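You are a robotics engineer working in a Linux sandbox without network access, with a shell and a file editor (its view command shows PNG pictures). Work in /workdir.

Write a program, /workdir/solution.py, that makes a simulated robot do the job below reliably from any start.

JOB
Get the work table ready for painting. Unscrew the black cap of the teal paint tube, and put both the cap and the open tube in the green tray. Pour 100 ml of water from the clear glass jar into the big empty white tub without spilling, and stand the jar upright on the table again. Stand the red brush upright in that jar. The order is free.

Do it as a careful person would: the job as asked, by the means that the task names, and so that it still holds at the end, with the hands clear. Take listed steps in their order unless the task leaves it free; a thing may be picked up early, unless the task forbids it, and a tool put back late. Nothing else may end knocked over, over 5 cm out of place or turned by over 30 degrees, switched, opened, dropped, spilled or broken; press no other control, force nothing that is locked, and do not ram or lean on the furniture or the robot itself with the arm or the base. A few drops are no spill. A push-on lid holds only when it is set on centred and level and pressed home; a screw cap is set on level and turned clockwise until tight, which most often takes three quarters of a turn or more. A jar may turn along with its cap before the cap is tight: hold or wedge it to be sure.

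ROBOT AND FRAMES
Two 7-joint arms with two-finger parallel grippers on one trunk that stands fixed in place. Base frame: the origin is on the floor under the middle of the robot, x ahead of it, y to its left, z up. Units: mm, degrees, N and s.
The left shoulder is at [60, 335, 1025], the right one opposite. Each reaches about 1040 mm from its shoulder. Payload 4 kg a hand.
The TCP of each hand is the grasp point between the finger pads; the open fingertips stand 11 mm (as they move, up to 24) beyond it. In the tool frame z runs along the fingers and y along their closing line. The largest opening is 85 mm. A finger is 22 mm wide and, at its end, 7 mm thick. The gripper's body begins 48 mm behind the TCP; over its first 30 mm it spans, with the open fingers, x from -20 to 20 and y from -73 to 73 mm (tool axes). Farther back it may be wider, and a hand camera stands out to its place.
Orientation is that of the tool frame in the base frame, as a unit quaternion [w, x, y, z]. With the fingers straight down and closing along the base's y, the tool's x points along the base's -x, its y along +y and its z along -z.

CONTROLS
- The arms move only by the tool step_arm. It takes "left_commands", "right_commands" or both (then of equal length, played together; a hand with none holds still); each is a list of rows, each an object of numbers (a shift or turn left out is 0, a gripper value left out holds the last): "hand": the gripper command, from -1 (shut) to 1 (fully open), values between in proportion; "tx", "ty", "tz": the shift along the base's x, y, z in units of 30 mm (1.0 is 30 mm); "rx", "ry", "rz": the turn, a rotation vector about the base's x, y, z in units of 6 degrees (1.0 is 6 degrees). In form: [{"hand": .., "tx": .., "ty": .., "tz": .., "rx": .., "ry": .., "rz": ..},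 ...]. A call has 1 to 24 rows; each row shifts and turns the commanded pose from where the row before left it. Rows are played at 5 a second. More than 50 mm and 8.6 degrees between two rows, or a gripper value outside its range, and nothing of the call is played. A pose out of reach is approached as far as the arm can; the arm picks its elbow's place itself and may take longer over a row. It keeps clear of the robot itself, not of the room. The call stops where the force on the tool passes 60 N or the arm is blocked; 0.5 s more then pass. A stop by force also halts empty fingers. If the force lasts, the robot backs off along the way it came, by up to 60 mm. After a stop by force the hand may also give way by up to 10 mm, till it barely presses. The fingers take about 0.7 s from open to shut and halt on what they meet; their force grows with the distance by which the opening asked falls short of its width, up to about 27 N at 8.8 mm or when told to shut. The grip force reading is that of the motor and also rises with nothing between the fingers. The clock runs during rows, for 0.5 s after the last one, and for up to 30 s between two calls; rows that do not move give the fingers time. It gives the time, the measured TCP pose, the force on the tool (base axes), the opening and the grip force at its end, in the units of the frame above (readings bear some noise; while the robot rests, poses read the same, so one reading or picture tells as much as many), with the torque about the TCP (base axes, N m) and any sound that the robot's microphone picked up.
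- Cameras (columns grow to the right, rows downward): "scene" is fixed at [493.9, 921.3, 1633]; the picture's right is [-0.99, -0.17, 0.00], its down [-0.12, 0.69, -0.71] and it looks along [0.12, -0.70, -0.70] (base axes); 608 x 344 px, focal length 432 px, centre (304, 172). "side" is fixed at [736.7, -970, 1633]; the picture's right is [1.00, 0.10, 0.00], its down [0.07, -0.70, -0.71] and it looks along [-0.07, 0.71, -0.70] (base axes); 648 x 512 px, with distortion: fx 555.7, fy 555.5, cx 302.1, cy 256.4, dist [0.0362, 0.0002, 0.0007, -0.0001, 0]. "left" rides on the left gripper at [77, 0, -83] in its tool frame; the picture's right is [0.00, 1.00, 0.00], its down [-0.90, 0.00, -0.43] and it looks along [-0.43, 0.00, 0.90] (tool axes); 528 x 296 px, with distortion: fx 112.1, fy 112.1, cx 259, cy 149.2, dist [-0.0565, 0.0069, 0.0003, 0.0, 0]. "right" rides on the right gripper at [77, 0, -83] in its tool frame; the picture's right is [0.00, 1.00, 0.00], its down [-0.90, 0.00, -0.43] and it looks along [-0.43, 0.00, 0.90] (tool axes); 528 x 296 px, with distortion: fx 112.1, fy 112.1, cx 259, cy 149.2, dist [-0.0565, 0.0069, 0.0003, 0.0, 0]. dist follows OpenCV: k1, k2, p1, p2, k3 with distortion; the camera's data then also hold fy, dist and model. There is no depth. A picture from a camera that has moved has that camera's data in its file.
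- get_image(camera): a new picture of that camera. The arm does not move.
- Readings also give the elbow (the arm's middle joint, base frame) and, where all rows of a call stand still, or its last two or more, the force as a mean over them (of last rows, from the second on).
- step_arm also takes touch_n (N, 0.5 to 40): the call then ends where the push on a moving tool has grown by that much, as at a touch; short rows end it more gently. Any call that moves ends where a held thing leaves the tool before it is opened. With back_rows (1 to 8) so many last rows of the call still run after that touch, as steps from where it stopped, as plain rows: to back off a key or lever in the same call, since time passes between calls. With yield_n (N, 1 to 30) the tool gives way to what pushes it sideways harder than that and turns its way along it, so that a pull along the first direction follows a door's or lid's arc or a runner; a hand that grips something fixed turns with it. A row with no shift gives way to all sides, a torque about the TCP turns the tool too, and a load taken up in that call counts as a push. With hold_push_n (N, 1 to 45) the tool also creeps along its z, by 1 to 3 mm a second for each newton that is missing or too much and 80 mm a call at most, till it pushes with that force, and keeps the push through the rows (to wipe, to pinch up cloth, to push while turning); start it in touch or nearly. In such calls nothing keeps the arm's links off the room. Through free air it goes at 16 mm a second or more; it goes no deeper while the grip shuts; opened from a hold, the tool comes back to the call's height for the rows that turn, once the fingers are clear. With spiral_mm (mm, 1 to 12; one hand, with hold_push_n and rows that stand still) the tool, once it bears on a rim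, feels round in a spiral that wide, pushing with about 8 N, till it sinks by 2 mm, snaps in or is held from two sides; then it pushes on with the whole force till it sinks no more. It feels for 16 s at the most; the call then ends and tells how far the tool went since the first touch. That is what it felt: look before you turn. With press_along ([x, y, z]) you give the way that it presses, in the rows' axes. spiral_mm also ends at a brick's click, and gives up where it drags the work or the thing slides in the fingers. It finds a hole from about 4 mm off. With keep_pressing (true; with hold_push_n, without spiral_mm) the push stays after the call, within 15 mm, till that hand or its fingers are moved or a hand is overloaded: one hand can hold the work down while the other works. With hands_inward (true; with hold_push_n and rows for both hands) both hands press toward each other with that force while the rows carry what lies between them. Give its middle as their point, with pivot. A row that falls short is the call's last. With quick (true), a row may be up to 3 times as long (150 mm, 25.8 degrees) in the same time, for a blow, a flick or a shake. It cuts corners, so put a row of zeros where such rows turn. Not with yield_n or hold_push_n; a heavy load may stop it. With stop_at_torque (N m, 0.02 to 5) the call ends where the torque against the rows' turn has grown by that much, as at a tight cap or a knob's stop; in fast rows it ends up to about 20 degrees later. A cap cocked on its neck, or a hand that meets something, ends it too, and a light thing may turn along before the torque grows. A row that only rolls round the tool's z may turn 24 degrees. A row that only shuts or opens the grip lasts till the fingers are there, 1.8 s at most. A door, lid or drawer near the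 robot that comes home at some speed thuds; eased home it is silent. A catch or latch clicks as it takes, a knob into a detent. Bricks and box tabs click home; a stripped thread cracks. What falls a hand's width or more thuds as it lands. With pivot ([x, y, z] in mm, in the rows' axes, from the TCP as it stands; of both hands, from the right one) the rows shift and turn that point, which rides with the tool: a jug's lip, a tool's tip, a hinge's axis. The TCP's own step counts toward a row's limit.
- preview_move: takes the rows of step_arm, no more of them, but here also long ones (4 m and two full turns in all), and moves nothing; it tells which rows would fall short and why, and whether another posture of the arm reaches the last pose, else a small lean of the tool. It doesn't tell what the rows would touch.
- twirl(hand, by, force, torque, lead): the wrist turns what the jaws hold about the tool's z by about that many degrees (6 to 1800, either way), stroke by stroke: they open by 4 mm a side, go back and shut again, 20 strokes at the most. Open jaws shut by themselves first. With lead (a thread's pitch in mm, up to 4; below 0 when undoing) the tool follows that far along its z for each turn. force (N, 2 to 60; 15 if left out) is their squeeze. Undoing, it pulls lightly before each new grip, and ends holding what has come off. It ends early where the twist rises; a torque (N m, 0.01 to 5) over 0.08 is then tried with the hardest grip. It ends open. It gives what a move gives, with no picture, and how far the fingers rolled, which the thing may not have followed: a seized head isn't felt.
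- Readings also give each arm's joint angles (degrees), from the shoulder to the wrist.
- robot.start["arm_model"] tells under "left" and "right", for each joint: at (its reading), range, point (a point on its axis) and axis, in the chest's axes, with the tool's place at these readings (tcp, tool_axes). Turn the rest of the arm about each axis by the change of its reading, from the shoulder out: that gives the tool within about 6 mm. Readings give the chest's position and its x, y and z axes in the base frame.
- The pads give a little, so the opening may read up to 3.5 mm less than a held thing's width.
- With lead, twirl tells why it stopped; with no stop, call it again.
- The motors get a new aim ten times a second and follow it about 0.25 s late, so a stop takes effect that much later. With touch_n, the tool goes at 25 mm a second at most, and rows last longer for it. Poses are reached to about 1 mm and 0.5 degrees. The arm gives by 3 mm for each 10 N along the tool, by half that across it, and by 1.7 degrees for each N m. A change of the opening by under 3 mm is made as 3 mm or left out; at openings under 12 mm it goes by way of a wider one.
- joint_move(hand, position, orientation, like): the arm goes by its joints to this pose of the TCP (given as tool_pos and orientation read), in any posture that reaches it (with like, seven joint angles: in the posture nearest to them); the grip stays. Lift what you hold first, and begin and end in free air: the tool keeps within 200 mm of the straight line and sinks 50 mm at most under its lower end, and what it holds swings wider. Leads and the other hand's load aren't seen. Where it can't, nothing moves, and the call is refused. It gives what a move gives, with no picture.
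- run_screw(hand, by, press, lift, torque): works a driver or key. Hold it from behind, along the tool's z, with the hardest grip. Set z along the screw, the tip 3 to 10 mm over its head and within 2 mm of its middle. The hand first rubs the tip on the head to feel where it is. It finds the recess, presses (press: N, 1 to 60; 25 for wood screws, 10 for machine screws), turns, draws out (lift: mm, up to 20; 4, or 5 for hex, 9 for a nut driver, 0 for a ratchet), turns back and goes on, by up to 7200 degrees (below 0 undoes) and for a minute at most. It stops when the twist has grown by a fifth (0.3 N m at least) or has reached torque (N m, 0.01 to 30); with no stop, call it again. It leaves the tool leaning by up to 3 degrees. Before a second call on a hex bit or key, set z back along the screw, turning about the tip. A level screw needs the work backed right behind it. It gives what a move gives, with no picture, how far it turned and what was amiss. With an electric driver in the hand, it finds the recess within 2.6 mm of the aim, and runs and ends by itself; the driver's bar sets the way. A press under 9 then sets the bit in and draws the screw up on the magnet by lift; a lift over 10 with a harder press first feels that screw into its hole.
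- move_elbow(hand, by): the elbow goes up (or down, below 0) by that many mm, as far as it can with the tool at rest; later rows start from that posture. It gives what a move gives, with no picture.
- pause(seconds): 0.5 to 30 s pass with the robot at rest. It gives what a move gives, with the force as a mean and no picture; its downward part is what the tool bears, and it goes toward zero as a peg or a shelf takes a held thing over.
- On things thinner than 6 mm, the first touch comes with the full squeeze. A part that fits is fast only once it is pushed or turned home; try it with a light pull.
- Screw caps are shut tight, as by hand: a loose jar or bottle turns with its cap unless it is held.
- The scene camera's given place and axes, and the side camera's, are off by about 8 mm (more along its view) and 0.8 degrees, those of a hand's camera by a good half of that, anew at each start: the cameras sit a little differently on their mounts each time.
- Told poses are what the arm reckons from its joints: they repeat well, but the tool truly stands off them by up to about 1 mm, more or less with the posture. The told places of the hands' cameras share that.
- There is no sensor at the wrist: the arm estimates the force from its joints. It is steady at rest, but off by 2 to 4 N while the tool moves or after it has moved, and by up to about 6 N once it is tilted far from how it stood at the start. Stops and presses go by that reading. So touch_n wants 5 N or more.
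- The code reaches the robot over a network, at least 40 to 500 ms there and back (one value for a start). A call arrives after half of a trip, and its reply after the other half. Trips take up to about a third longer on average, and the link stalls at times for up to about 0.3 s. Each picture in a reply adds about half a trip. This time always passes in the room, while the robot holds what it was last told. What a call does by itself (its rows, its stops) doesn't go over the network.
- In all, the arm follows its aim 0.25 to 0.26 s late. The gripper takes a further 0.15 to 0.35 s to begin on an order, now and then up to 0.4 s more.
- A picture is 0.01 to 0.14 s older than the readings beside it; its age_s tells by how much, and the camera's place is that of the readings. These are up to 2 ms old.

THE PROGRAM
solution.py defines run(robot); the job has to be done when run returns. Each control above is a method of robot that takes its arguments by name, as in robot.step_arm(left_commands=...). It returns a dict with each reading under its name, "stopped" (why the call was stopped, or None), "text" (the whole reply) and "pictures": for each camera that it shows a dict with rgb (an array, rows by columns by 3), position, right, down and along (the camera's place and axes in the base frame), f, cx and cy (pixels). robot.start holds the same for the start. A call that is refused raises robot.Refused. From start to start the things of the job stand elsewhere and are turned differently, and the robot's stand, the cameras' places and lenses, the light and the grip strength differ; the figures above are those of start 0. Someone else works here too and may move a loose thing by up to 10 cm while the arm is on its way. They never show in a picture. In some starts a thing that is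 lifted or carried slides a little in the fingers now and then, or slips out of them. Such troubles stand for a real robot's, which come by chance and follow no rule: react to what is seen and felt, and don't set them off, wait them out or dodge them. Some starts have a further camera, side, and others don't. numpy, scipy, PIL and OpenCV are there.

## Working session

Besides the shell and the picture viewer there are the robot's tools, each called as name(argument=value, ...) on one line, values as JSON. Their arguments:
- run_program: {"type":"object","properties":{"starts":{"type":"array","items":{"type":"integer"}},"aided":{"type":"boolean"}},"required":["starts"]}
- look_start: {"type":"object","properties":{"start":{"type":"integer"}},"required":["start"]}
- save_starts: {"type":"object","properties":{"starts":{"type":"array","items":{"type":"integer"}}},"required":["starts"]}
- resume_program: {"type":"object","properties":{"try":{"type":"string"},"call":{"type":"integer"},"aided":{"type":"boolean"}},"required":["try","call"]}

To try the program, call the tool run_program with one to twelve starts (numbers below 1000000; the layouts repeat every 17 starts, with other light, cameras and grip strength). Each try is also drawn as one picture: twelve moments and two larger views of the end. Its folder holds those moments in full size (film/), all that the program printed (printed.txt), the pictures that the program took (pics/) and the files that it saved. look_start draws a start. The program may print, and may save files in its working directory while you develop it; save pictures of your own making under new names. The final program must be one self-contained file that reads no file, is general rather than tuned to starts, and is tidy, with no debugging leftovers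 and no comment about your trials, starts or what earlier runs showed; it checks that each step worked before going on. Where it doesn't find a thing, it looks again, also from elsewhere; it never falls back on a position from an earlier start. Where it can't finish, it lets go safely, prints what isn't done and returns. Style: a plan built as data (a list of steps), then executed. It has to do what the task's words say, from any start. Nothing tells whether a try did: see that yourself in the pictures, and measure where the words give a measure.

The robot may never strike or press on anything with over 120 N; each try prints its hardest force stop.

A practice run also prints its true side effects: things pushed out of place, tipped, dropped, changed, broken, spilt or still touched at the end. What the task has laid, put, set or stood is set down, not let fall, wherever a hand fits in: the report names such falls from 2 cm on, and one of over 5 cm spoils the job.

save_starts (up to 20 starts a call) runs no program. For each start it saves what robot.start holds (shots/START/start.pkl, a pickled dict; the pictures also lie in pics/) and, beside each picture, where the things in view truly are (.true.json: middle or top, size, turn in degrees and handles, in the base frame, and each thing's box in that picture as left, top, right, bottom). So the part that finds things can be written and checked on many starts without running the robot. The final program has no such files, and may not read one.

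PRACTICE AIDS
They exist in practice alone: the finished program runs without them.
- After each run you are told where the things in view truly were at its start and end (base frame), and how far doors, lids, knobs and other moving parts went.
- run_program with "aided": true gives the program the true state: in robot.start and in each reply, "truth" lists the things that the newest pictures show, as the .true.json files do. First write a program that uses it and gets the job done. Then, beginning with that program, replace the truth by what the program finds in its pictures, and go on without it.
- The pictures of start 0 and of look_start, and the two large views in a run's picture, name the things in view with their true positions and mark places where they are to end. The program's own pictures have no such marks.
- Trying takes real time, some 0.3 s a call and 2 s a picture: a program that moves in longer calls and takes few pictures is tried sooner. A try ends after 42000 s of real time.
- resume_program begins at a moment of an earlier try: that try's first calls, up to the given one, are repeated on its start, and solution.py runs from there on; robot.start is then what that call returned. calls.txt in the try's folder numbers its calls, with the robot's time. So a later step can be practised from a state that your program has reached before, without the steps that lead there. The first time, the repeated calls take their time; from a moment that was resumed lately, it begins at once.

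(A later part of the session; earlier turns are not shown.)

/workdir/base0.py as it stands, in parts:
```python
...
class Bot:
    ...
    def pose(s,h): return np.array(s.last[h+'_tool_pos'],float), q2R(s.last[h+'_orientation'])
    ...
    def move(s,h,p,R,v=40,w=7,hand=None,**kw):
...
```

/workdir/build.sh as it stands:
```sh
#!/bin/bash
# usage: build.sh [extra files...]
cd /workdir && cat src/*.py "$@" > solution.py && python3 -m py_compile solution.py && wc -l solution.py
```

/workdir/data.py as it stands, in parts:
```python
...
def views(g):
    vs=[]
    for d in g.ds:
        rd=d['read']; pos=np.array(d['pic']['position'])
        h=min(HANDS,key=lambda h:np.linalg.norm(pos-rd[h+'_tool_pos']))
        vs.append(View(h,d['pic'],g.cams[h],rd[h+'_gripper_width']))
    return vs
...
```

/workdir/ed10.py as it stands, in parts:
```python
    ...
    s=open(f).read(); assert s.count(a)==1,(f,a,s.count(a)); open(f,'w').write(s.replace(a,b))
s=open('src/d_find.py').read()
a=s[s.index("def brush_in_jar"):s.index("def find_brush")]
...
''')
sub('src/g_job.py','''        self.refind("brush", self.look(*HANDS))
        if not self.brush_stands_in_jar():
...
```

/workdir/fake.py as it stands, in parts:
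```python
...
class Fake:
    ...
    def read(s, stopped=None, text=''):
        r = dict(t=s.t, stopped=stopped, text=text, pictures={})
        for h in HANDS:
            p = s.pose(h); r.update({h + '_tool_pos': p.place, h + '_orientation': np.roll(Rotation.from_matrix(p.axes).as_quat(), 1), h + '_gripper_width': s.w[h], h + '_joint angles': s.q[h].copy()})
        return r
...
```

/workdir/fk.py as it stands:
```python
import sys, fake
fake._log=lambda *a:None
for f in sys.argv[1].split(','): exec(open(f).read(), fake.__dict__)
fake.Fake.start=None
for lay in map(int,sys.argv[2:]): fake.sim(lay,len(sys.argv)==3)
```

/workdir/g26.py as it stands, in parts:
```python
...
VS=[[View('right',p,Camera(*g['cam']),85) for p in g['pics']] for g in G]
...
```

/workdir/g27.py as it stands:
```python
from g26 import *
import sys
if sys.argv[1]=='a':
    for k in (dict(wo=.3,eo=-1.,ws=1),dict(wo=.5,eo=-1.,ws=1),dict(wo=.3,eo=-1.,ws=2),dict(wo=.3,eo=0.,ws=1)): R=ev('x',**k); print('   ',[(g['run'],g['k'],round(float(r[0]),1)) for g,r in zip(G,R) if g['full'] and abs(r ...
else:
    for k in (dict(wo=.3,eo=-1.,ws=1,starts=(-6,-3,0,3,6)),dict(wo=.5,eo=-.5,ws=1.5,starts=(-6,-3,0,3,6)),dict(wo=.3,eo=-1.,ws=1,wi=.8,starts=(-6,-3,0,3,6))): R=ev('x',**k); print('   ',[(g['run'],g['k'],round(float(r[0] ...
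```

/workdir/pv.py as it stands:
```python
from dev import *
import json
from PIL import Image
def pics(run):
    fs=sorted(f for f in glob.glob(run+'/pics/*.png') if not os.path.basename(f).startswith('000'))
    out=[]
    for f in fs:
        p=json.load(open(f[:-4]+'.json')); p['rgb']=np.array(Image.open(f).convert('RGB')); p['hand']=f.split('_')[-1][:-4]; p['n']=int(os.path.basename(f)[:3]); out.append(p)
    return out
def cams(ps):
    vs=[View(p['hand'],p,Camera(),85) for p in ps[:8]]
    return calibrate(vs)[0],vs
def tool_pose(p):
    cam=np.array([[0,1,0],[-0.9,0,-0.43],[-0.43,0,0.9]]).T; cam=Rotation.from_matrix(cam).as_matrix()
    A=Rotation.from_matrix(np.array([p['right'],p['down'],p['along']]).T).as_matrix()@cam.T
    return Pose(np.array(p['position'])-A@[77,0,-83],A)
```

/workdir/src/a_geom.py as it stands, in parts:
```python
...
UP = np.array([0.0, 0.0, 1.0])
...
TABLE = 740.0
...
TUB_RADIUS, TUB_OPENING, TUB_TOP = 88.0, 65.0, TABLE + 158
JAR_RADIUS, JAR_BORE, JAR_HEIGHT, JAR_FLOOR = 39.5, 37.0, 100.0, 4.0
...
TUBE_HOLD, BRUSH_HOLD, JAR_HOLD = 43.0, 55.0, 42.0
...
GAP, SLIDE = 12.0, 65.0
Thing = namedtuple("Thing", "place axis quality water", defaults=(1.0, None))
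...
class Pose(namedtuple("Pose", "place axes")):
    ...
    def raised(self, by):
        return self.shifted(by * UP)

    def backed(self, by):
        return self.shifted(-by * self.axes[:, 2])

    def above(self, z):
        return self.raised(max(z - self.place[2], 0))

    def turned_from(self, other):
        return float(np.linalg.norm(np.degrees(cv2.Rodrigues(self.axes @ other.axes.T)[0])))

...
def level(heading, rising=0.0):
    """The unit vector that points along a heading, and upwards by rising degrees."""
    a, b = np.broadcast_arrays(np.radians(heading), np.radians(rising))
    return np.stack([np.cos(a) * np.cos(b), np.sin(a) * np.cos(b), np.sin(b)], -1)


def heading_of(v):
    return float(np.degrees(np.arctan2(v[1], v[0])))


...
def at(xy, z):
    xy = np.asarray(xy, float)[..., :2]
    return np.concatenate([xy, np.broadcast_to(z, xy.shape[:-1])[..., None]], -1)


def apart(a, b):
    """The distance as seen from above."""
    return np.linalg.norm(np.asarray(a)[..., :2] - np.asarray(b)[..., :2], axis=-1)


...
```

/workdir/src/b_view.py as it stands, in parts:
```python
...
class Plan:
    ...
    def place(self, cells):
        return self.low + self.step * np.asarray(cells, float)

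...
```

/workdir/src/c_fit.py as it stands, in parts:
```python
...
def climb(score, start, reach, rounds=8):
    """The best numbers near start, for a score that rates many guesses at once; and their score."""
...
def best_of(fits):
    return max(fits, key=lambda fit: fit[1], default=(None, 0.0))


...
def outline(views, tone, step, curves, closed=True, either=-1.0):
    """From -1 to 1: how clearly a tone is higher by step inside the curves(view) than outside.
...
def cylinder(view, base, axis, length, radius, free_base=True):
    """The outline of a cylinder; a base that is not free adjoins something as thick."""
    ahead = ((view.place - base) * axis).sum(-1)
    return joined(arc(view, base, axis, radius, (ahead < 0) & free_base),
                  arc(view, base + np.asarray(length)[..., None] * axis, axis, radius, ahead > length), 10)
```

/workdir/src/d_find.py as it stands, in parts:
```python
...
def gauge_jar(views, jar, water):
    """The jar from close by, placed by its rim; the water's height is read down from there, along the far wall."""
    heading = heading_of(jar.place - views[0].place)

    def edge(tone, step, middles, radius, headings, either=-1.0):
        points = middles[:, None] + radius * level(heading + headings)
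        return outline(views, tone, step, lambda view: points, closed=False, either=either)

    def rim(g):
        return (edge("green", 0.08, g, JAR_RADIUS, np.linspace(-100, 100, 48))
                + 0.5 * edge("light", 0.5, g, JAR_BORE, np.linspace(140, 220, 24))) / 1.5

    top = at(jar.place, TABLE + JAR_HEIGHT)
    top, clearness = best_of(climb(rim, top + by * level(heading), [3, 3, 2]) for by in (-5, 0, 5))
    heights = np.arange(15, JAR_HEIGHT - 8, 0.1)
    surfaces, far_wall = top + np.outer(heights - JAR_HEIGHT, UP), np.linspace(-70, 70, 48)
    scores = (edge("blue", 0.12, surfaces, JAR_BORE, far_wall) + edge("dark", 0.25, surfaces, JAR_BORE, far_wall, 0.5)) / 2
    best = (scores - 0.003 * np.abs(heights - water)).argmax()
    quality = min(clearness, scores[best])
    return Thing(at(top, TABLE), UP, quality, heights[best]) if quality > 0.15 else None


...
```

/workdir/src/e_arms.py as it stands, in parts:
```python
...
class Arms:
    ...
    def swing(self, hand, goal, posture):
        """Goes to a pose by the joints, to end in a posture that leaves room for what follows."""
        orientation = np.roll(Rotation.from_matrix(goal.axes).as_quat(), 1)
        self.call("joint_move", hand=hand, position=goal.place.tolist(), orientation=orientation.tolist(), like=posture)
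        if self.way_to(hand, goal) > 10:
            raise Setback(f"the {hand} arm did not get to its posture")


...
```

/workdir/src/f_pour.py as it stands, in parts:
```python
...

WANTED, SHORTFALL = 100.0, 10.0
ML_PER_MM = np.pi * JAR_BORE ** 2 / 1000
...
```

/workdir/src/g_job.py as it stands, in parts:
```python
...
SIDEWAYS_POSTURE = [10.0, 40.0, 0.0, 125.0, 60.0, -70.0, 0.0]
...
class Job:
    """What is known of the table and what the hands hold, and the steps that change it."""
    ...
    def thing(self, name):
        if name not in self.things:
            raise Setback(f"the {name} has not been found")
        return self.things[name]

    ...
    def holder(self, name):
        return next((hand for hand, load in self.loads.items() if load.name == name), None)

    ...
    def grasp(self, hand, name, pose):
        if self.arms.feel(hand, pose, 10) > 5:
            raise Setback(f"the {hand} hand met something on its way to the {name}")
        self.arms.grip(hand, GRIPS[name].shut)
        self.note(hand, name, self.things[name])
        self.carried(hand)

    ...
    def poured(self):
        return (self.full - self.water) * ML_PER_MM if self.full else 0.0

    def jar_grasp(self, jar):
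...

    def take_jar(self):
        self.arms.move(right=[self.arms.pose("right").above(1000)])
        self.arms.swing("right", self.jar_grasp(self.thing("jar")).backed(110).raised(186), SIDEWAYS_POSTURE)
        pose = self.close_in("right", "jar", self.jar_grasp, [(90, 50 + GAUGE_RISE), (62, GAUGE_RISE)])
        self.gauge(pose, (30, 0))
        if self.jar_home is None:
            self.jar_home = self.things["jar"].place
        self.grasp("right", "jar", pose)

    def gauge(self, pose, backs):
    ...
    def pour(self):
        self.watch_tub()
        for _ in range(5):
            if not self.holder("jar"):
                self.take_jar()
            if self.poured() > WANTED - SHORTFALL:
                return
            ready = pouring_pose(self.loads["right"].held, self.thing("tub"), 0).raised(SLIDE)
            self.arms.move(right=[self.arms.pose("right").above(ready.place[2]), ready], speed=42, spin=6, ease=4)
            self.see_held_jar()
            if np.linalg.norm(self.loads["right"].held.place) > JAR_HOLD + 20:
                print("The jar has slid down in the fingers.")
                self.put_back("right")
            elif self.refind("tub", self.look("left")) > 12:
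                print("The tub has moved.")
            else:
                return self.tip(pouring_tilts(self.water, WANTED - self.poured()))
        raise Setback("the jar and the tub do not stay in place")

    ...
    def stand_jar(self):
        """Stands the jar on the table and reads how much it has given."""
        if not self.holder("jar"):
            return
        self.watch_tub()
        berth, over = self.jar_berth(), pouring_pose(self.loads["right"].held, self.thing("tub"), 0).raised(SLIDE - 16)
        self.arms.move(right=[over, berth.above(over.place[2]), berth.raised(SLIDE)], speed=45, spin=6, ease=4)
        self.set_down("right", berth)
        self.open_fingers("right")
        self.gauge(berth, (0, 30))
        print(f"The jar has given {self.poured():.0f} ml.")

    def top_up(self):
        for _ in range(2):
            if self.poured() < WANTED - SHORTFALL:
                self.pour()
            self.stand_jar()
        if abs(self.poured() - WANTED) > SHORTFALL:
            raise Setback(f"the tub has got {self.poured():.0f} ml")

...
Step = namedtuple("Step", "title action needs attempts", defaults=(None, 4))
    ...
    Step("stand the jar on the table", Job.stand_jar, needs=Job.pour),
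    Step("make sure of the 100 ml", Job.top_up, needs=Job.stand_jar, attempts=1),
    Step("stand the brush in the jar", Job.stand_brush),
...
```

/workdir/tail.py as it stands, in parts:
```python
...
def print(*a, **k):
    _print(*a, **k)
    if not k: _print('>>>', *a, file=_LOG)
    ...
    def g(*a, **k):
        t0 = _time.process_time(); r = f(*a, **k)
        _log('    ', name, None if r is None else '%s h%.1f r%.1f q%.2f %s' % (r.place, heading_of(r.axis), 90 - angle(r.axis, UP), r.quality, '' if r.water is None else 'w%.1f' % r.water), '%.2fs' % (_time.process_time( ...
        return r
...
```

```bash
cd /workdir && free -m | head -2; for i in $(seq 50); do pgrep -f "g27.py a" >/dev/null || break; sleep 5; done; cat /tmp/ga.txt; timeout 320 python3 g27.py b
```

```text
               total        used        free      shared  buff/cache   available
Mem:            3984        3129         917          13         123         855
x {'wo': 0.3, 'eo': -1.0, 'ws': 1} med [61.9 61.9 61.7] sd [0.45 0.63 0.55] n>1.2 [3 5 4] max 1.8 | after far-near 0.6 sd 0.89 n>1.5 5 160 62.1 41.1 40.7 40.7
    [('015_106', 0, 63.3), ('016_119', 1, 63.7), ('016_121', 1, 63.1), ('018_138', 1, 63.4), ('018_143', 2, 61.1)]
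x {'wo': 0.5, 'eo': -1.0, 'ws': 1} med [61.8 61.9 61.6] sd [0.47 0.6  0.63] n>1.2 [4 6 8] max 1.9 | after far-near 0.8 sd 1.17 n>1.5 16 160 62.3 40.9 40.8 41.3
    [('015_106', 0, 63.6), ('016_119', 1, 63.7), ('016_120', 1, 61.1), ('016_121', 1, 63.1), ('018_138', 1, 63.4), ('018_143', 2, 61.0)]
x {'wo': 0.3, 'eo': -1.0, 'ws': 2} med [61.8 61.9 61.7] sd [0.59 0.66 0.87] n>1.2 [ 6  5 12] max 2.7 | after far-near 0.7 sd 1.22 n>1.5 11 160 62.1 41.1 40.2 40.5
    [('014_87', 0, 64.5), ('015_106', 0, 63.6), ('016_119', 1, 63.1), ('016_121', 1, 63.8), ('018_138', 1, 63.6), ('018_138', 2, 63.3), ('018_141', 2, 61.0), ('018_143', 2, 61.0)]
x {'wo': 0.3, 'eo': 0.0, 'ws': 1} med [61.9 61.9 61.9] sd [0.4  0.66 0.47] n>1.2 [2 5 3] max 1.8 | after far-near 0.4 sd 0.70 n>1.5 3 160 62.1 41.1 40.6 40.8
    [('015_106', 0, 63.3), ('016_119', 1, 63.7)]
x {'wo': 0.3, 'eo': -1.0, 'ws': 1, 'starts': (-6, -3, 0, 3, 6)} med [61.9 61.9 61.7] sd [0.48 0.63 0.55] n>1.2 [4 5 5] max 1.9 | after far-near 0.6 sd 0.92 n>1.5 6 160 62.2 41.0 40.6 40.7
    [('015_106', 0, 63.3), ('016_119', 1, 63.8), ('016_121', 1, 63.7), ('018_138', 1, 63.3), ('018_143', 2, 61.0)]
x {'wo': 0.5, 'eo': -0.5, 'ws': 1.5, 'starts': (-6, -3, 0, 3, 6)} med [61.9 61.9 61.6] sd [0.49 0.63 0.69] n>1.2 [4 4 8] max 1.9 | after far-near 0.7 sd 1.05 n>1.5 9 160 62.1 41.0 40.6 41.0
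    [('015_106', 0, 63.6), ('016_119', 1, 63.3), ('016_121', 1, 63.8), ('018_138', 1, 63.5), ('018_143', 2, 61.0)]
x {'wo': 0.3, 'eo': -1.0, 'ws': 1, 'wi': 0.8, 'starts': (-6, -3, 0, 3, 6)} med [61.9 61.9 61.8] sd [0.45 0.69 0.35] n>1.2 [4 8 1] max 1.9 | after far-near 0.6 sd 0.65 n>1.5 3 160 62.2 41.1 40.8 40.7
    [('015_106', 0, 63.3), ('016_119', 1, 63.8), ('016_121', 1, 63.2), ('018_138', 1, 63.4), ('018_143', 2, 61.1)]
```

```bash
cd /workdir && cat > g28.py <<'E'
from g26 import *
def g2(views,jar,water,wi=.5,wj=0,ws=0,wo=0):
    heading=heading_of(jar-views[0].place); close=[min(views,key=lambda v:apart(v.place,jar))]
    def edge(vs,tone, step, middles, radius, headings, either=-1.0):
        points = middles[:, None] + radius * level(heading + headings)
        return outline(vs, tone, step, lambda view: points, closed=False, either=either)
    near=np.linspace(140,220,24); fw=np.linspace(-70,70,48)
    def rim(g):
        s=edge(views,"green",0.08,g,JAR_RADIUS,np.linspace(-100,100,48))
        if wi: s=s+wi*edge(close,"light",0.5,g,JAR_BORE,near)
        if wj: s=s+wj*edge(views,"light",0.5,g,JAR_BORE,near)
        if wo: s=s+wo*edge(views,"light",0.5,g,JAR_RADIUS,near,0.)
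        if ws: s=s+ws*outline(views,"dark",0.25,lambda view:cylinder(view,g-JAR_HEIGHT*UP,UP,JAR_HEIGHT,JAR_RADIUS))
        return s
    top=at(jar,TABLE+JAR_HEIGHT)
    top,c=best_of(climb(rim,top+by*level(heading),[3,3,2]) for by in (-5,0,5))
    hs=np.arange(15,JAR_HEIGHT-8,.1); S=top+np.outer(hs-JAR_HEIGHT,UP)
    sc=(edge(views,"blue",.12,S,JAR_BORE,fw)+edge(views,"dark",.25,S,JAR_BORE,fw,.5))/2
    return hs[(sc-.003*abs(hs-water)).argmax()]
full=np.array([g['full'] for g in G]); out=[]
KS=[dict(wi=.5),dict(wi=.5,ws=.5),dict(wi=.7,ws=1),dict(wi=.4,wj=.3,ws=.7),dict(wi=.4,wj=.3,ws=.7,wo=.2),dict(wi=0,wj=.5),dict(wi=0,wj=.5,ws=1)]
for k in KS:
    r=np.array([g2(vs,at(np.array(g['xy'],float),TABLE),62 if g['full'] else 39,**k) for g,vs in zip(G,VS)]); out.append(r); a=r[full]
    print(k,'med %.1f sd %.2f range %.1f %.1f'%(np.median(a),a.std(),a.min(),a.max()),'160',*[round(x,1) for g,x in zip(G,r) if g['run']=='022_160'],flush=True)
out=np.array(out); m=np.median(out,0); print('after-pour dev from median',np.abs(out-m)[:,~full].max(1).round(1),(out-m)[:,~full].std(1).round(2))
for i in (3,):
    print([(g['run'][4:],int(round((out[i,j-1]-out[i,j])*ML_PER_MM))) for j,g in enumerate(G) if g['k']==1 and g['run'][:3] in('022','015')])
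E
timeout 570 python3 g28.py
```

```text
{'wi': 0.5} med 62.0 sd 0.42 range 61.2 63.9 160 62.0 40.9 41.0 41.0
{'wi': 0.5, 'ws': 0.5} med 61.9 sd 0.39 range 61.1 63.5 160 61.9 40.7 40.8 40.7
{'wi': 0.7, 'ws': 1} med 61.9 sd 0.39 range 61.1 63.4 160 61.8 40.8 40.5 40.6
{'wi': 0.4, 'wj': 0.3, 'ws': 0.7} med 61.8 sd 0.40 range 61.1 63.5 160 61.8 40.9 40.8 40.7
{'wi': 0.4, 'wj': 0.3, 'ws': 0.7, 'wo': 0.2} med 61.9 sd 0.40 range 61.1 63.5 160 62.3 41.0 40.8 40.6
{'wi': 0, 'wj': 0.5} med 62.0 sd 0.51 range 61.2 64.3 160 64.3 43.8 43.8 41.2
{'wi': 0, 'wj': 0.5, 'ws': 1} med 61.9 sd 0.49 range 61.1 64.2 160 62.2 41.0 40.6 40.7
after-pour dev from median [2.  2.1 0.7 0.2 0.3 3.  0.8] [0.35 0.3  0.13 0.06 0.08 0.62 0.19]
[('158', 99), ('159', 100), ('160', 90), ('161', 100), ('162', 98), ('163', 103), ('164', 103), ('165', 106), ('166', 99), ('167', 102), ('168', 99), ('169', 102), ('102', 98), ('103', 100), ('104', 101), ('105', 101), ('106', 95), ('107', 101), ('108', 98), ('109', 98), ('110', 100), ('111', 98), ('112', 104), ('113', 101)]
```

```bash
cd /workdir && python3 - <<'E'
def sub(f,a,b):
    s=open(f).read(); assert s.count(a)==1,(f,a); open(f,'w').write(s.replace(a,b))
sub('src/d_find.py','''    """The jar from close by, placed by its rim; the water's height is read down from there, along the far wall."""
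    heading = heading_of(jar.place - views[0].place)

    def edge(tone, step, middles, radius, headings, either=-1.0):
        points = middles[:, None] + radius * level(heading + headings)
        return outline(views, tone, step, lambda view: points, closed=False, either=either)

    def rim(g):
        return (edge("green", 0.08, g, JAR_RADIUS, np.linspace(-100, 100, 48))
                + 0.5 * edge("light", 0.5, g, JAR_BORE, np.linspace(140, 220, 24))) / 1.5
''','''    """The jar from close by, placed by its rim and sides; the water's height is read down from the rim, along the far wall.

    The rim's near part is clearest in the closest view, which sees the wall under it edge on."""
    heading, closest = heading_of(jar.place - views[0].place), min(views, key=lambda view: apart(view.place, jar.place))

    def edge(tone, step, middles, radius, headings, either=-1.0, seen_in=views):
        points = middles[:, None] + radius * level(heading + headings)
        return outline(seen_in, tone, step, lambda view: points, closed=False, either=either)

    def rim(g):
        near = "light", 0.5, g, JAR_BORE, np.linspace(140, 220, 24)
        sides = outline(views, "dark", 0.25, lambda view: cylinder(view, g - JAR_HEIGHT * UP, UP, JAR_HEIGHT, JAR_RADIUS))
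        return (edge("green", 0.08, g, JAR_RADIUS, np.linspace(-100, 100, 48))
                + 0.3 * edge(*near) + 0.4 * edge(*near, seen_in=[closest]) + 0.7 * sides) / 2.4
''')
sub('src/g_job.py','''    def take_jar(self):
''','''    def reach_for_jar(self):
        """Brings the open right hand round the jar and gauges it; returns the pose to grasp it in."""
''')
sub('src/g_job.py','''            self.jar_home = self.things["jar"].place
        self.grasp("right", "jar", pose)
''','''            self.jar_home = self.things["jar"].place
        return pose
''')
sub('src/g_job.py','''            if not self.holder("jar"):
                self.take_jar()
            if self.poured() > WANTED - SHORTFALL:
                return
''','''            grasp = None if self.holder("jar") else self.reach_for_jar()
            if self.poured() > WANTED - SHORTFALL:
                return
            if grasp:
                self.grasp("right", "jar", grasp)
''')
sub('src/g_job.py','''        self.arms.move(right=[over, berth.above(over.place[2]), berth.raised(SLIDE)], speed=45, spin=6, ease=4)
''','''        lifted = self.arms.pose("right").above(TUB_TOP + JAR_HOLD + GAP)
        self.arms.move(right=[lifted, over, berth.above(over.place[2]), berth.raised(SLIDE)], speed=45, spin=6, ease=4)
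''')
sub('src/f_pour.py','WANTED, SHORTFALL = 100.0, 10.0','''# In ml: what is to be poured, the shortfall from which it is topped up, and how far off it may end.
WANTED, SHORTFALL, TOLERANCE = 100.0, 7.0, 10.0''')
sub('src/g_job.py','if abs(self.poured() - WANTED) > SHORTFALL:','if abs(self.poured() - WANTED) > TOLERANCE:')
E
grep -n "take_jar" src/*.py *.py | grep -v "^ed\|^exp\|^e[0-9]" | head; cat > g29.py <<'E'
from g26 import *
r=[gauge_jar(vs,Thing(at(np.array(g['xy'],float),TABLE),UP),62 if g['full'] else 39) for g,vs in zip(G,VS)]
print('none',sum(x is None for x in r),'q min',np.sort([x.quality for x in r if x])[:5]); a=np.array([x.water for x,g in zip(r,G) if g['full']]); print(np.median(a),a.std(),a.min(),a.max())
E
timeout 300 python3 g29.py
cat > exp6.py <<'E'
_LIMIT = 330
def _short(job):
    global WANTED
    k = int(abs(sum(job.arms.robot.start["left_tool_pos"])) * 10) % 4
    WANTED = (90., 87., 82., 70.)[k]; print("EXP first pour", WANTED)
    try: job.pour()
    finally: WANTED = 100.
PLAN = [PLAN[0], Step("short", _short), PLAN[5], PLAN[6]]
E
./build.sh tail.py exp6.py; timeout 200 python3 fk.py exp6.py 0 3 7 2>&1 | cut -c1-200 | tail -5
```

```text
ev.py:6:    ev={'jarslide':{('grasp<take_jar',1):slide('right',40)},
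solution.py:1382:    def take_jar(self):
solution.py:1413:                self.take_jar()
none 0 q min [0.3  0.3  0.32 0.33 0.35]
61.799999999999834 0.39684082587439323 61.09999999999984 63.49999999999983
1703 solution.py
L0 t112 wet64 EXP first pour 82.0|The jar has given 82 ml.|The job is done.  
L3 t114 wet65 EXP first pour 87.0|The jar has given 87 ml.|The job is done.  
L7 t112 wet63 EXP first pour 90.0|The jar has given 90 ml.|The job is done.  
```

run_program(starts=[170,171,172,173,174,175,176,177], aided=true)

```text
start 170: the program ran to its end; ended at 99 s after 51 calls; force stops 0; side effects: none; picture: runs/023_start170/film.png
truly, at the start (base frame, mm): paint tube middle [637.0, -127.0, 754.0], turned 90.0 degrees; letter tray middle [830.0, -310.0, 757.0], turned 90.0 degrees; rinsing jar middle [639.0, 29.0, 790.0], turned 139.0 degrees; mixing tub middle [586.0, 449.0, 819.0], turned -42.0 degrees; work table top [850.0, 0.0, 740.0], turned 0.0 degrees; flat brush middle [921.0, 70.0, 855.0], turned 110.0 degrees
truly, at the end (base frame, mm): paint tube middle [637.0, -127.0, 754.0], turned 90.0 degrees; letter tray middle [830.0, -310.0, 757.0], turned 90.0 degrees; rinsing jar middle [640.0, 29.0, 790.0], turned 139.0 degrees; mixing tub middle [586.0, 449.0, 819.0], turned -42.0 degrees; work table top [850.0, 0.0, 740.0], turned 0.0 degrees; flat brush middle [921.0, 70.0, 855.0], turned 110.0 degrees; texture paste jar middle [830.0, 715.0, 1102.0], turned 0.0 degrees; lid middle [810.0, 705.0, 893.0], turned -40.0 degrees; jar lid middle [830.0, 715.0, 1140.0], turned 0.0 degrees; fan plug middle [825.0, 545.0, 784.0], turned 0.0 degrees
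truly, parts that move: small spray bottle trigger turns from 0 (shut) to 20 (open) degrees: -0 at the start, -0 to -0 on the way, -0 at the end
EXP first pour 70.0
The jar has given 74 ml.
Setback in 'make sure of the 100 ml': joint_move was refused: it found no way there; nothing moved.
Not done: make sure of the 100 ml.

start 171: the program ran to its end; ended at 129 s after 66 calls; force stops 0; side effects: none; picture: runs/023_start171/film.png
truly, at the start (base frame, mm): paint tube middle [587.0, -127.0, 754.0], turned 90.0 degrees; letter tray middle [780.0, -310.0, 757.0], turned 90.0 degrees; rinsing jar middle [586.0, 105.0, 790.0], turned 121.0 degrees; mixing tub middle [549.0, 371.0, 819.0], turned -61.0 degrees; work table top [800.0, 0.0, 740.0], turned 0.0 degrees; flat brush middle [871.0, 70.0, 855.0], turned 110.0 degrees; tube cap middle [640.0, -73.0, 760.0], turned 90.0 degrees; yellow paint pot lid middle [715.0, -80.0, 789.0], turned -90.0 degrees
truly, at the end (base frame, mm): paint tube middle [587.0, -127.0, 754.0], turned 90.0 degrees; letter tray middle [780.0, -310.0, 757.0], turned 90.0 degrees; rinsing jar middle [598.0, 105.0, 790.0], turned 121.0 degrees; mixing tub middle [549.0, 371.0, 819.0], turned -61.0 degrees; work table top [800.0, 0.0, 740.0], turned 0.0 degrees; flat brush middle [871.0, 70.0, 855.0], turned 110.0 degrees; gesso pot lid middle [710.0, 108.0, 789.0], turned -90.0 degrees; gesso pot middle [710.0, 108.0, 766.0], turned -90.0 degrees; tube cap middle [640.0, -73.0, 760.0], turned 90.0 degrees; green paint pot lid middle [750.0, 12.0, 789.0], turned -90.0 degrees; green paint pot middle [750.0, 12.0, 766.0], turned -90.0 degrees; yellow paint pot lid middle [715.0, -80.0, 789.0], turned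 -90.0 degrees; varnish pot lid middle [745.0, 210.0, 789.0], turned -90.0 degrees; yellow paint pot middle [715.0, -80.0, 766.0], turned -90.0 degrees; varnish pot middle [745.0, 210.0, 766.0], turned -90.0 degrees; brush pot middle [845.0, 60.0, 792.0], turned 0.0 degrees
truly, parts that move: small spray bottle trigger turns from 0 (shut) to 20 (open) degrees: -0 at the start, -0 to -0 on the way, -0 at the end
EXP first pour 90.0
The jar has given 89 ml.
The jar has given 98 ml.
The job is done.

start 172: the program ran to its end; ended at 122 s after 66 calls; force stops 0; side effects: none; picture: runs/023_start172/film.png
truly, at the start (base frame, mm): paint tube middle [587.0, -127.0, 754.0], turned 90.0 degrees; letter tray middle [720.0, -381.0, 757.0], turned -174.0 degrees; rinsing jar middle [598.0, 27.0, 790.0], turned 143.0 degrees; mixing tub middle [509.0, 223.0, 819.0], turned 93.0 degrees; work table top [800.0, 0.0, 740.0], turned 0.0 degrees; flat brush middle [871.0, 70.0, 855.0], turned 110.0 degrees; gesso pot lid middle [710.0, 108.0, 789.0], turned -90.0 degrees; varnish pot lid middle [745.0, 210.0, 789.0], turned -90.0 degrees; gesso pot middle [710.0, 108.0, 766.0], turned -90.0 degrees
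truly, at the end (base frame, mm): paint tube middle [587.0, -127.0, 754.0], turned 90.0 degrees; letter tray middle [720.0, -381.0, 757.0], turned -174.0 degrees; rinsing jar middle [597.0, 28.0, 790.0], turned 143.0 degrees; mixing tub middle [509.0, 223.0, 819.0], turned 93.0 degrees; work table top [800.0, 0.0, 740.0], turned 0.0 degrees; flat brush middle [871.0, 70.0, 855.0], turned 110.0 degrees; tube cap middle [640.0, -73.0, 760.0], turned 90.0 degrees; yellow paint pot lid middle [715.0, -80.0, 789.0], turned -90.0 degrees; gesso pot lid middle [710.0, 108.0, 789.0], turned -90.0 degrees; yellow paint pot middle [715.0, -80.0, 766.0], turned -90.0 degrees; gesso pot middle [710.0, 108.0, 766.0], turned -90.0 degrees; green paint pot lid middle [750.0, 12.0, 789.0], turned -90.0 degrees; green paint pot middle [750.0, 12.0, 766.0], turned -90.0 degrees; varnish pot lid middle [745.0, 210.0, 789.0], turned -90.0 degrees; varnish pot middle [745.0, 210.0, 766.0], turned -90.0 degrees; brush pot middle [845.0, 60.0, 792.0], turned 0.0 degrees
truly, parts that move: small spray bottle trigger turns from 0 (shut) to 20 (open) degrees: -0 at the start, -0 to -0 on the way, -0 at the end
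EXP first pour 82.0
The jar has given 75 ml.
The jar has given 98 ml.
The job is done.

start 173: the program ran to its end; ended at 127 s after 66 calls; force stops 0; side effects: none; picture: runs/023_start173/film.png
truly, at the start (base frame, mm): paint tube middle [537.0, -177.0, 754.0], turned 90.0 degrees; letter tray middle [602.0, -429.0, 757.0], turned 170.0 degrees; rinsing jar middle [394.0, -48.0, 790.0], turned -169.0 degrees; mixing tub middle [438.0, 331.0, 819.0], turned -100.0 degrees; work table top [750.0, -50.0, 740.0], turned 0.0 degrees; flat brush middle [821.0, 20.0, 855.0], turned 110.0 degrees
truly, at the end (base frame, mm): paint tube middle [537.0, -177.0, 754.0], turned 90.0 degrees; letter tray middle [602.0, -429.0, 757.0], turned 170.0 degrees; rinsing jar middle [428.0, -46.0, 790.0], turned -169.0 degrees; mixing tub middle [438.0, 331.0, 819.0], turned -100.0 degrees; work table top [750.0, -50.0, 740.0], turned 0.0 degrees; flat brush middle [821.0, 20.0, 855.0], turned 110.0 degrees; tube cap middle [590.0, -123.0, 760.0], turned 90.0 degrees; yellow paint pot lid middle [665.0, -130.0, 789.0], turned -90.0 degrees; yellow paint pot middle [665.0, -130.0, 766.0], turned -90.0 degrees; gesso pot lid middle [660.0, 58.0, 789.0], turned -90.0 degrees; gesso pot middle [660.0, 58.0, 766.0], turned -90.0 degrees; green paint pot lid middle [700.0, -38.0, 789.0], turned -90.0 degrees; green paint pot middle [700.0, -38.0, 766.0], turned -90.0 degrees; texture paste jar middle [730.0, 665.0, 1102.0], turned 0.0 degrees; jar lid middle [730.0, 665.0, 1140.0], turned 0.0 degrees; varnish pot lid middle [695.0, 160.0, 789.0], turned -90.0 degrees
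truly, parts that move: small spray bottle trigger turns from 0 (shut) to 20 (open) degrees: -0 at the start, -0 to -0 on the way, -0 at the end
EXP first pour 82.0
The jar has given 83 ml.
The jar has given 100 ml.
The job is done.

start 174: the program ran to its end; ended at 122 s after 66 calls; force stops 0; side effects: none; picture: runs/023_start174/film.png
truly, at the start (base frame, mm): paint tube middle [537.0, -77.0, 754.0], turned 90.0 degrees; letter tray middle [583.0, -356.0, 757.0], turned -154.0 degrees; rinsing jar middle [393.0, 131.0, 790.0], turned -57.0 degrees; mixing tub middle [457.0, 330.0, 819.0], turned -126.0 degrees; work table top [750.0, 50.0, 740.0], turned 0.0 degrees; flat brush middle [821.0, 120.0, 855.0], turned 110.0 degrees
truly, at the end (base frame, mm): paint tube middle [537.0, -77.0, 754.0], turned 90.0 degrees; letter tray middle [583.0, -356.0, 757.0], turned -154.0 degrees; rinsing jar middle [425.0, 135.0, 790.0], turned -52.0 degrees; mixing tub middle [457.0, 330.0, 819.0], turned -126.0 degrees; work table top [750.0, 50.0, 740.0], turned 0.0 degrees; flat brush middle [821.0, 120.0, 855.0], turned 110.0 degrees; tube cap middle [590.0, -23.0, 760.0], turned 90.0 degrees; gesso pot lid middle [660.0, 158.0, 789.0], turned -90.0 degrees; gesso pot middle [660.0, 158.0, 766.0], turned -90.0 degrees; yellow paint pot lid middle [665.0, -30.0, 789.0], turned -90.0 degrees; yellow paint pot middle [665.0, -30.0, 766.0], turned -90.0 degrees; green paint pot lid middle [700.0, 62.0, 789.0], turned -90.0 degrees; green paint pot middle [700.0, 62.0, 766.0], turned -90.0 degrees; varnish pot lid middle [695.0, 260.0, 789.0], turned -90.0 degrees; varnish pot middle [695.0, 260.0, 766.0], turned -90.0 degrees; brush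 pot middle [795.0, 110.0, 792.0], turned 0.0 degrees
truly, parts that move: small spray bottle trigger turns from 0 (shut) to 20 (open) degrees: -0 at the start, -0 to -0 on the way, -0 at the end
EXP first pour 90.0
The jar has given 89 ml.
The jar has given 97 ml.
The job is done.

start 175: the program ran to its end; ended at 118 s after 66 calls; force stops 0; side effects: none; picture: runs/023_start175/film.png
truly, at the start (base frame, mm): paint tube middle [587.0, -127.0, 754.0], turned 90.0 degrees; letter tray middle [716.0, -448.0, 757.0], turned -169.0 degrees; rinsing jar middle [553.0, 78.0, 790.0], turned 23.0 degrees; mixing tub middle [520.0, 421.0, 819.0], turned 126.0 degrees; work table top [800.0, 0.0, 740.0], turned 0.0 degrees; flat brush middle [871.0, 70.0, 855.0], turned 110.0 degrees; gesso pot lid middle [710.0, 108.0, 789.0], turned -90.0 degrees
truly, at the end (base frame, mm): paint tube middle [587.0, -127.0, 754.0], turned 90.0 degrees; letter tray middle [716.0, -448.0, 757.0], turned -169.0 degrees; rinsing jar middle [590.0, 78.0, 790.0], turned 23.0 degrees; mixing tub middle [520.0, 421.0, 819.0], turned 126.0 degrees; work table top [800.0, 0.0, 740.0], turned 0.0 degrees; flat brush middle [871.0, 70.0, 855.0], turned 110.0 degrees; tube cap middle [640.0, -73.0, 760.0], turned 90.0 degrees; gesso pot lid middle [710.0, 108.0, 789.0], turned -90.0 degrees; gesso pot middle [710.0, 108.0, 766.0], turned -90.0 degrees; green paint pot lid middle [750.0, 12.0, 789.0], turned -90.0 degrees; green paint pot middle [750.0, 12.0, 766.0], turned -90.0 degrees; yellow paint pot lid middle [715.0, -80.0, 789.0], turned -90.0 degrees; yellow paint pot middle [715.0, -80.0, 766.0], turned -90.0 degrees; varnish pot lid middle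 [745.0, 210.0, 789.0], turned -90.0 degrees; varnish pot middle [745.0, 210.0, 766.0], turned -90.0 degrees; brush pot middle [845.0, 60.0, 792.0], turned 0.0 degrees
truly, parts that move: small spray bottle trigger turns from 0 (shut) to 20 (open) degrees: -0 at the start, -0 to -0 on the way, -0 at the end
EXP first pour 82.0
The jar has given 86 ml.
The jar has given 101 ml.
The job is done.

start 176: the program ran to its end; ended at 138 s after 66 calls; force stops 0; side effects: none; picture: runs/023_start176/film.png
truly, at the start (base frame, mm): paint tube middle [587.0, -77.0, 754.0], turned 90.0 degrees; letter tray middle [780.0, -260.0, 757.0], turned 90.0 degrees; rinsing jar middle [571.0, 166.0, 790.0], turned -1.0 degrees; mixing tub middle [546.0, 357.0, 819.0], turned 173.0 degrees; work table top [800.0, 50.0, 740.0], turned 0.0 degrees; flat brush middle [871.0, 120.0, 855.0], turned 110.0 degrees; tube cap middle [640.0, -23.0, 760.0], turned 90.0 degrees; yellow paint pot lid middle [715.0, -30.0, 789.0], turned -90.0 degrees; gesso pot lid middle [710.0, 158.0, 789.0], turned -90.0 degrees
truly, at the end (base frame, mm): paint tube middle [587.0, -77.0, 754.0], turned 90.0 degrees; letter tray middle [780.0, -260.0, 757.0], turned 90.0 degrees; rinsing jar middle [595.0, 167.0, 790.0], turned 0.0 degrees; mixing tub middle [546.0, 357.0, 819.0], turned 173.0 degrees; work table top [800.0, 50.0, 740.0], turned 0.0 degrees; flat brush middle [871.0, 120.0, 855.0], turned 110.0 degrees; gesso pot lid middle [710.0, 158.0, 789.0], turned -90.0 degrees; gesso pot middle [710.0, 158.0, 766.0], turned -90.0 degrees; tube cap middle [640.0, -23.0, 760.0], turned 90.0 degrees; green paint pot lid middle [750.0, 62.0, 789.0], turned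 -90.0 degrees; green paint pot middle [750.0, 62.0, 766.0], turned -90.0 degrees; varnish pot lid middle [745.0, 260.0, 789.0], turned -90.0 degrees; varnish pot middle [745.0, 260.0, 766.0], turned -90.0 degrees; yellow paint pot lid middle [715.0, -30.0, 789.0], turned -90.0 degrees; yellow paint pot middle [715.0, -30.0, 766.0], turned -90.0 degrees; brush pot middle [845.0, 110.0, 792.0], turned 0.0 degrees
truly, parts that move: small spray bottle trigger turns from 0 (shut) to 20 (open) degrees: -0 at the start, -0 to -0 on the way, -0 at the end
EXP first pour 87.0
The jar has given 87 ml.
The jar has given 99 ml.
The job is done.

start 177: the program ran to its end; ended at 123 s after 66 calls; force stops 0; side effects: none; picture: runs/023_start177/film.png
truly, at the start (base frame, mm): paint tube middle [537.0, -177.0, 754.0], turned 90.0 degrees; letter tray middle [730.0, -360.0, 757.0], turned 90.0 degrees; rinsing jar middle [408.0, 55.0, 790.0], turned 133.0 degrees; mixing tub middle [459.0, 375.0, 819.0], turned 107.0 degrees; work table top [750.0, -50.0, 740.0], turned 0.0 degrees; flat brush middle [821.0, 20.0, 855.0], turned 110.0 degrees
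truly, at the end (base frame, mm): paint tube middle [537.0, -177.0, 754.0], turned 90.0 degrees; letter tray middle [730.0, -360.0, 757.0], turned 90.0 degrees; rinsing jar middle [444.0, 57.0, 790.0], turned 135.0 degrees; mixing tub middle [459.0, 375.0, 819.0], turned 107.0 degrees; work table top [750.0, -50.0, 740.0], turned 0.0 degrees; flat brush middle [821.0, 20.0, 855.0], turned 110.0 degrees; tube cap middle [590.0, -123.0, 760.0], turned 90.0 degrees; gesso pot lid middle [660.0, 58.0, 789.0], turned -90.0 degrees; gesso pot middle [660.0, 58.0, 766.0], turned -90.0 degrees; green paint pot lid middle [700.0, -38.0, 789.0], turned -90.0 degrees; green paint pot middle [700.0, -38.0, 766.0], turned -90.0 degrees; yellow paint pot lid middle [665.0, -130.0, 789.0], turned -90.0 degrees; yellow paint pot middle [665.0, -130.0, 766.0], turned -90.0 degrees; varnish pot lid middle [695.0, 160.0, 789.0], turned -90.0 degrees; varnish pot middle [695.0, 160.0, 766.0], turned -90.0 degrees; sponge middle [685.0, 270.0, 756.0]
truly, parts that move: small spray bottle trigger turns from 0 (shut) to 20 (open) degrees: -0 at the start, -0 to -0 on the way, -0 at the end
EXP first pour 70.0
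The jar has given 71 ml.
The jar has given 101 ml.
The job is done.
```

```bash
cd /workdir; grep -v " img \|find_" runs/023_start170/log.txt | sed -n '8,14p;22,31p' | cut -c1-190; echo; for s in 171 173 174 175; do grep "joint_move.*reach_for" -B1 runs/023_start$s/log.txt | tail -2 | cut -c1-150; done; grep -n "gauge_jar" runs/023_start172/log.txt
```

```text
15 t31.4 rows10 move<make_way<watch_tub l[ 480  519 1050] w85.1 g0 F[ 1 -1  2] q[-12  12  32 100 -33  62  77]  
16 t34.7 joint_move swing<watch_tub<pour l[ 380  620 1120] w85.1 g0 F[1 1 0] q[-53  29  20  69 -40 110 128]  
17 t35.7 rows2 move<reach_for_jar<pour r[ 540 -170 1001] w85.1 g0 F[1 1 0] q[ 68  22  54 102  -6  43 -30]  
18 t40.6 joint_move swing<reach_for_jar<pour r[ 533   -4 1006] w85.1 g0 F[ 1 -1  0] q[ 86  33  49 132 -21 -38 -15]  
19 t42.2 rows4 move<close_in<reach_for_jar r[552   1 878] w85.1 g0 F[1 1 1] q[ 75  55  36 131 -22 -56 -29]  
21 t44.0 rows3 move<close_in<reach_for_jar r[579  10 819] w85.1 g0 F[ 2  1 -1] q[ 71  65  33 124 -23 -58 -31]  
23 t46.6 rows7 feel<gauge<reach_for_jar r[610  19 808] w85.1 g0 F[0 2 2] q[ 68  67  34 118 -22 -55 -30]  
34 t68.3 rows18 move<stand_jar r[636  28 846] w78.3 g27 F[ 1  1 -2] q[ 66  61  35 115 -18 -49 -27]  
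35 t71.1 rows11 feel<set_down<stand_jar r[636  27 794] w78.3 g27 F[ 0 -2 -4] q[ 66  69  33 112 -21 -53 -30]  
36 t73.4 rows13 feel<set_down<stand_jar r[637  28 782] w78.3 g27 F[ 1  1 -2] q[ 65  70  33 112 -22 -54 -30] STOP stopped in row 9 (right hand): the force on the tool changed by as much as wa
37 t74.4 rows1 grip<open_fingers<stand_jar r[637  28 782] w85.1 g0 F[2 0 1] q[ 65  70  33 112 -22 -54 -30]  
38 t75.8 rows4 feel<gauge<stand_jar r[636  27 797] w85.1 g0 F[1 1 0] q[ 66  68  33 113 -21 -53 -29]  
40 t77.7 rows6 feel<gauge<stand_jar r[609  20 808] w85.1 g0 F[ 0  2 -1] q[ 68  66  33 118 -22 -56 -29]  
     gauge_jar [640.1  28.  740. ] h0.0 r90.0 q0.32 w45.0 0.19s
>>> The jar has given 74 ml.
42 t80.0 rows6 move<reach_for_jar<pour r[ 609   20 1000] w85.1 g0 F[1 1 1] q[ 74  38  43 120 -16 -33 -17]  
43 REFUSED joint_move joint_move was refused: it found no way there; nothing moved

42 t86.4 rows5 move<reach_for_jar<pour r[ 582   77 1000] w85.0 g0 F[-4  2  0] q[ 19  35  -5 113  50 -44 -23]  
43 t88.0 joint_move swing<reach_for_jar<pour r[ 540   12 1006] w85.0 g0 F[-3  2  0] q[ 13  29  -4 125  52 -51 -20]  
42 t86.9 rows5 move<reach_for_jar<pour r[ 426  -78 1000] w85.2 g0 F[1 2 1] q[ -8  30  -2 126 100 -71 -26]  
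43 t88.2 joint_move swing<reach_for_jar<pour r[ 411 -154 1006] w85.2 g0 F[2 0 0] q[-16  28   6 128 108 -79 -24]  
42 t82.3 rows5 move<reach_for_jar<pour r[ 423  103 1000] w85.2 g0 F[-4  2 -1] q[ -2  37 -35 120  77 -40 -23]  
43 t83.9 joint_move swing<reach_for_jar<pour r[ 409   27 1006] w85.2 g0 F[-2  2 -1] q[ -1  28 -18 129  79 -54 -23]  
42 t78.3 rows5 move<reach_for_jar<pour r[ 574   48 1000] w85.1 g0 F[ 0 -2 -2] q[  1  36 -23 113  63 -39 -23]  
43 t79.9 joint_move swing<reach_for_jar<pour r[ 532  -16 1006] w85.1 g0 F[ 1 -2 -2] q[  9  28  -3 127  59 -54 -22]  
41:     gauge_jar [597.9  28.6 740. ] h0.0 r90.0 q0.32 w62.8 0.20s
59:     gauge_jar [597.8  28.2 740. ] h0.0 r90.0 q0.33 w45.3 0.22s
73:     gauge_jar [598.3  28.3 740. ] h0.0 r90.0 q0.36 w44.4 0.20s
91:     gauge_jar [597.6  29.2 740. ] h0.0 r90.0 q0.38 w40.1 0.19s
```

```bash
cd /workdir && python3 - <<'E'
def sub(f,a,b):
    s=open(f).read(); assert s.count(a)==1,(f,a); open(f,'w').write(s.replace(a,b))
sub('src/g_job.py','''        self.arms.move(right=[self.arms.pose("right").above(1000)])
        self.arms.swing("right", self.jar_grasp(self.thing("jar")).backed(110).raised(186), SIDEWAYS_POSTURE)
''','''        stage = self.jar_grasp(self.thing("jar")).backed(110).raised(186)
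        self.arms.move(right=[self.arms.pose("right").above(1000)])
        if self.arms.pose("right").turned_from(stage) > 25:
            self.arms.swing("right", stage, SIDEWAYS_POSTURE)
''')
sub('src/g_job.py','needs=Job.stand_jar, attempts=1)','needs=Job.stand_jar, attempts=2)')
E
grep -n -i "jar\|grasp" exp4.py | head -20
```

```text
14:    job.make_way("left"); job.pick_up("cap", job.cap_grasp)
25:_grasp0 = Job.grasp
26:def _grasp(self, hand, name, pose):
27:    if name != "jar" or hasattr(self, 'slid'): return _grasp0(self, hand, name, pose)
28:    self.slid = _rng(self).choice([18, 30, 40, 50, 56]); print("EXP jar held higher by", self.slid)
31:Job.grasp = _grasp
```

```bash
cd /workdir && sed -n 25,31p exp4.py | sed 's/_rng(self).choice(\[18, 30, 40, 50, 56\])/50/' > /tmp/x.txt && cat exp6.py /tmp/x.txt > exp7.py && cat /tmp/x.txt && ./build.sh tail.py exp7.py && timeout 200 python3 fk.py exp6.py 0 4 2>&1 | cut -c1-200 | tail -3
```

```text
_grasp0 = Job.grasp
def _grasp(self, hand, name, pose):
    if name != "jar" or hasattr(self, 'slid'): return _grasp0(self, hand, name, pose)
    self.slid = 50; print("EXP jar held higher by", self.slid)
    self.arms.move(right=[pose.raised(self.slid)]); self.arms.grip(hand, 0)
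    self.loads[hand] = Load(name, pose.own(self.things[name]), pose)
Job.grasp = _grasp
1712 solution.py
L0 t109 wet61 EXP first pour 82.0|The jar has given 82 ml.|The job is done.  
L4 t106 wet59 EXP first pour 82.0|The jar has given 82 ml.|The job is done.  
```

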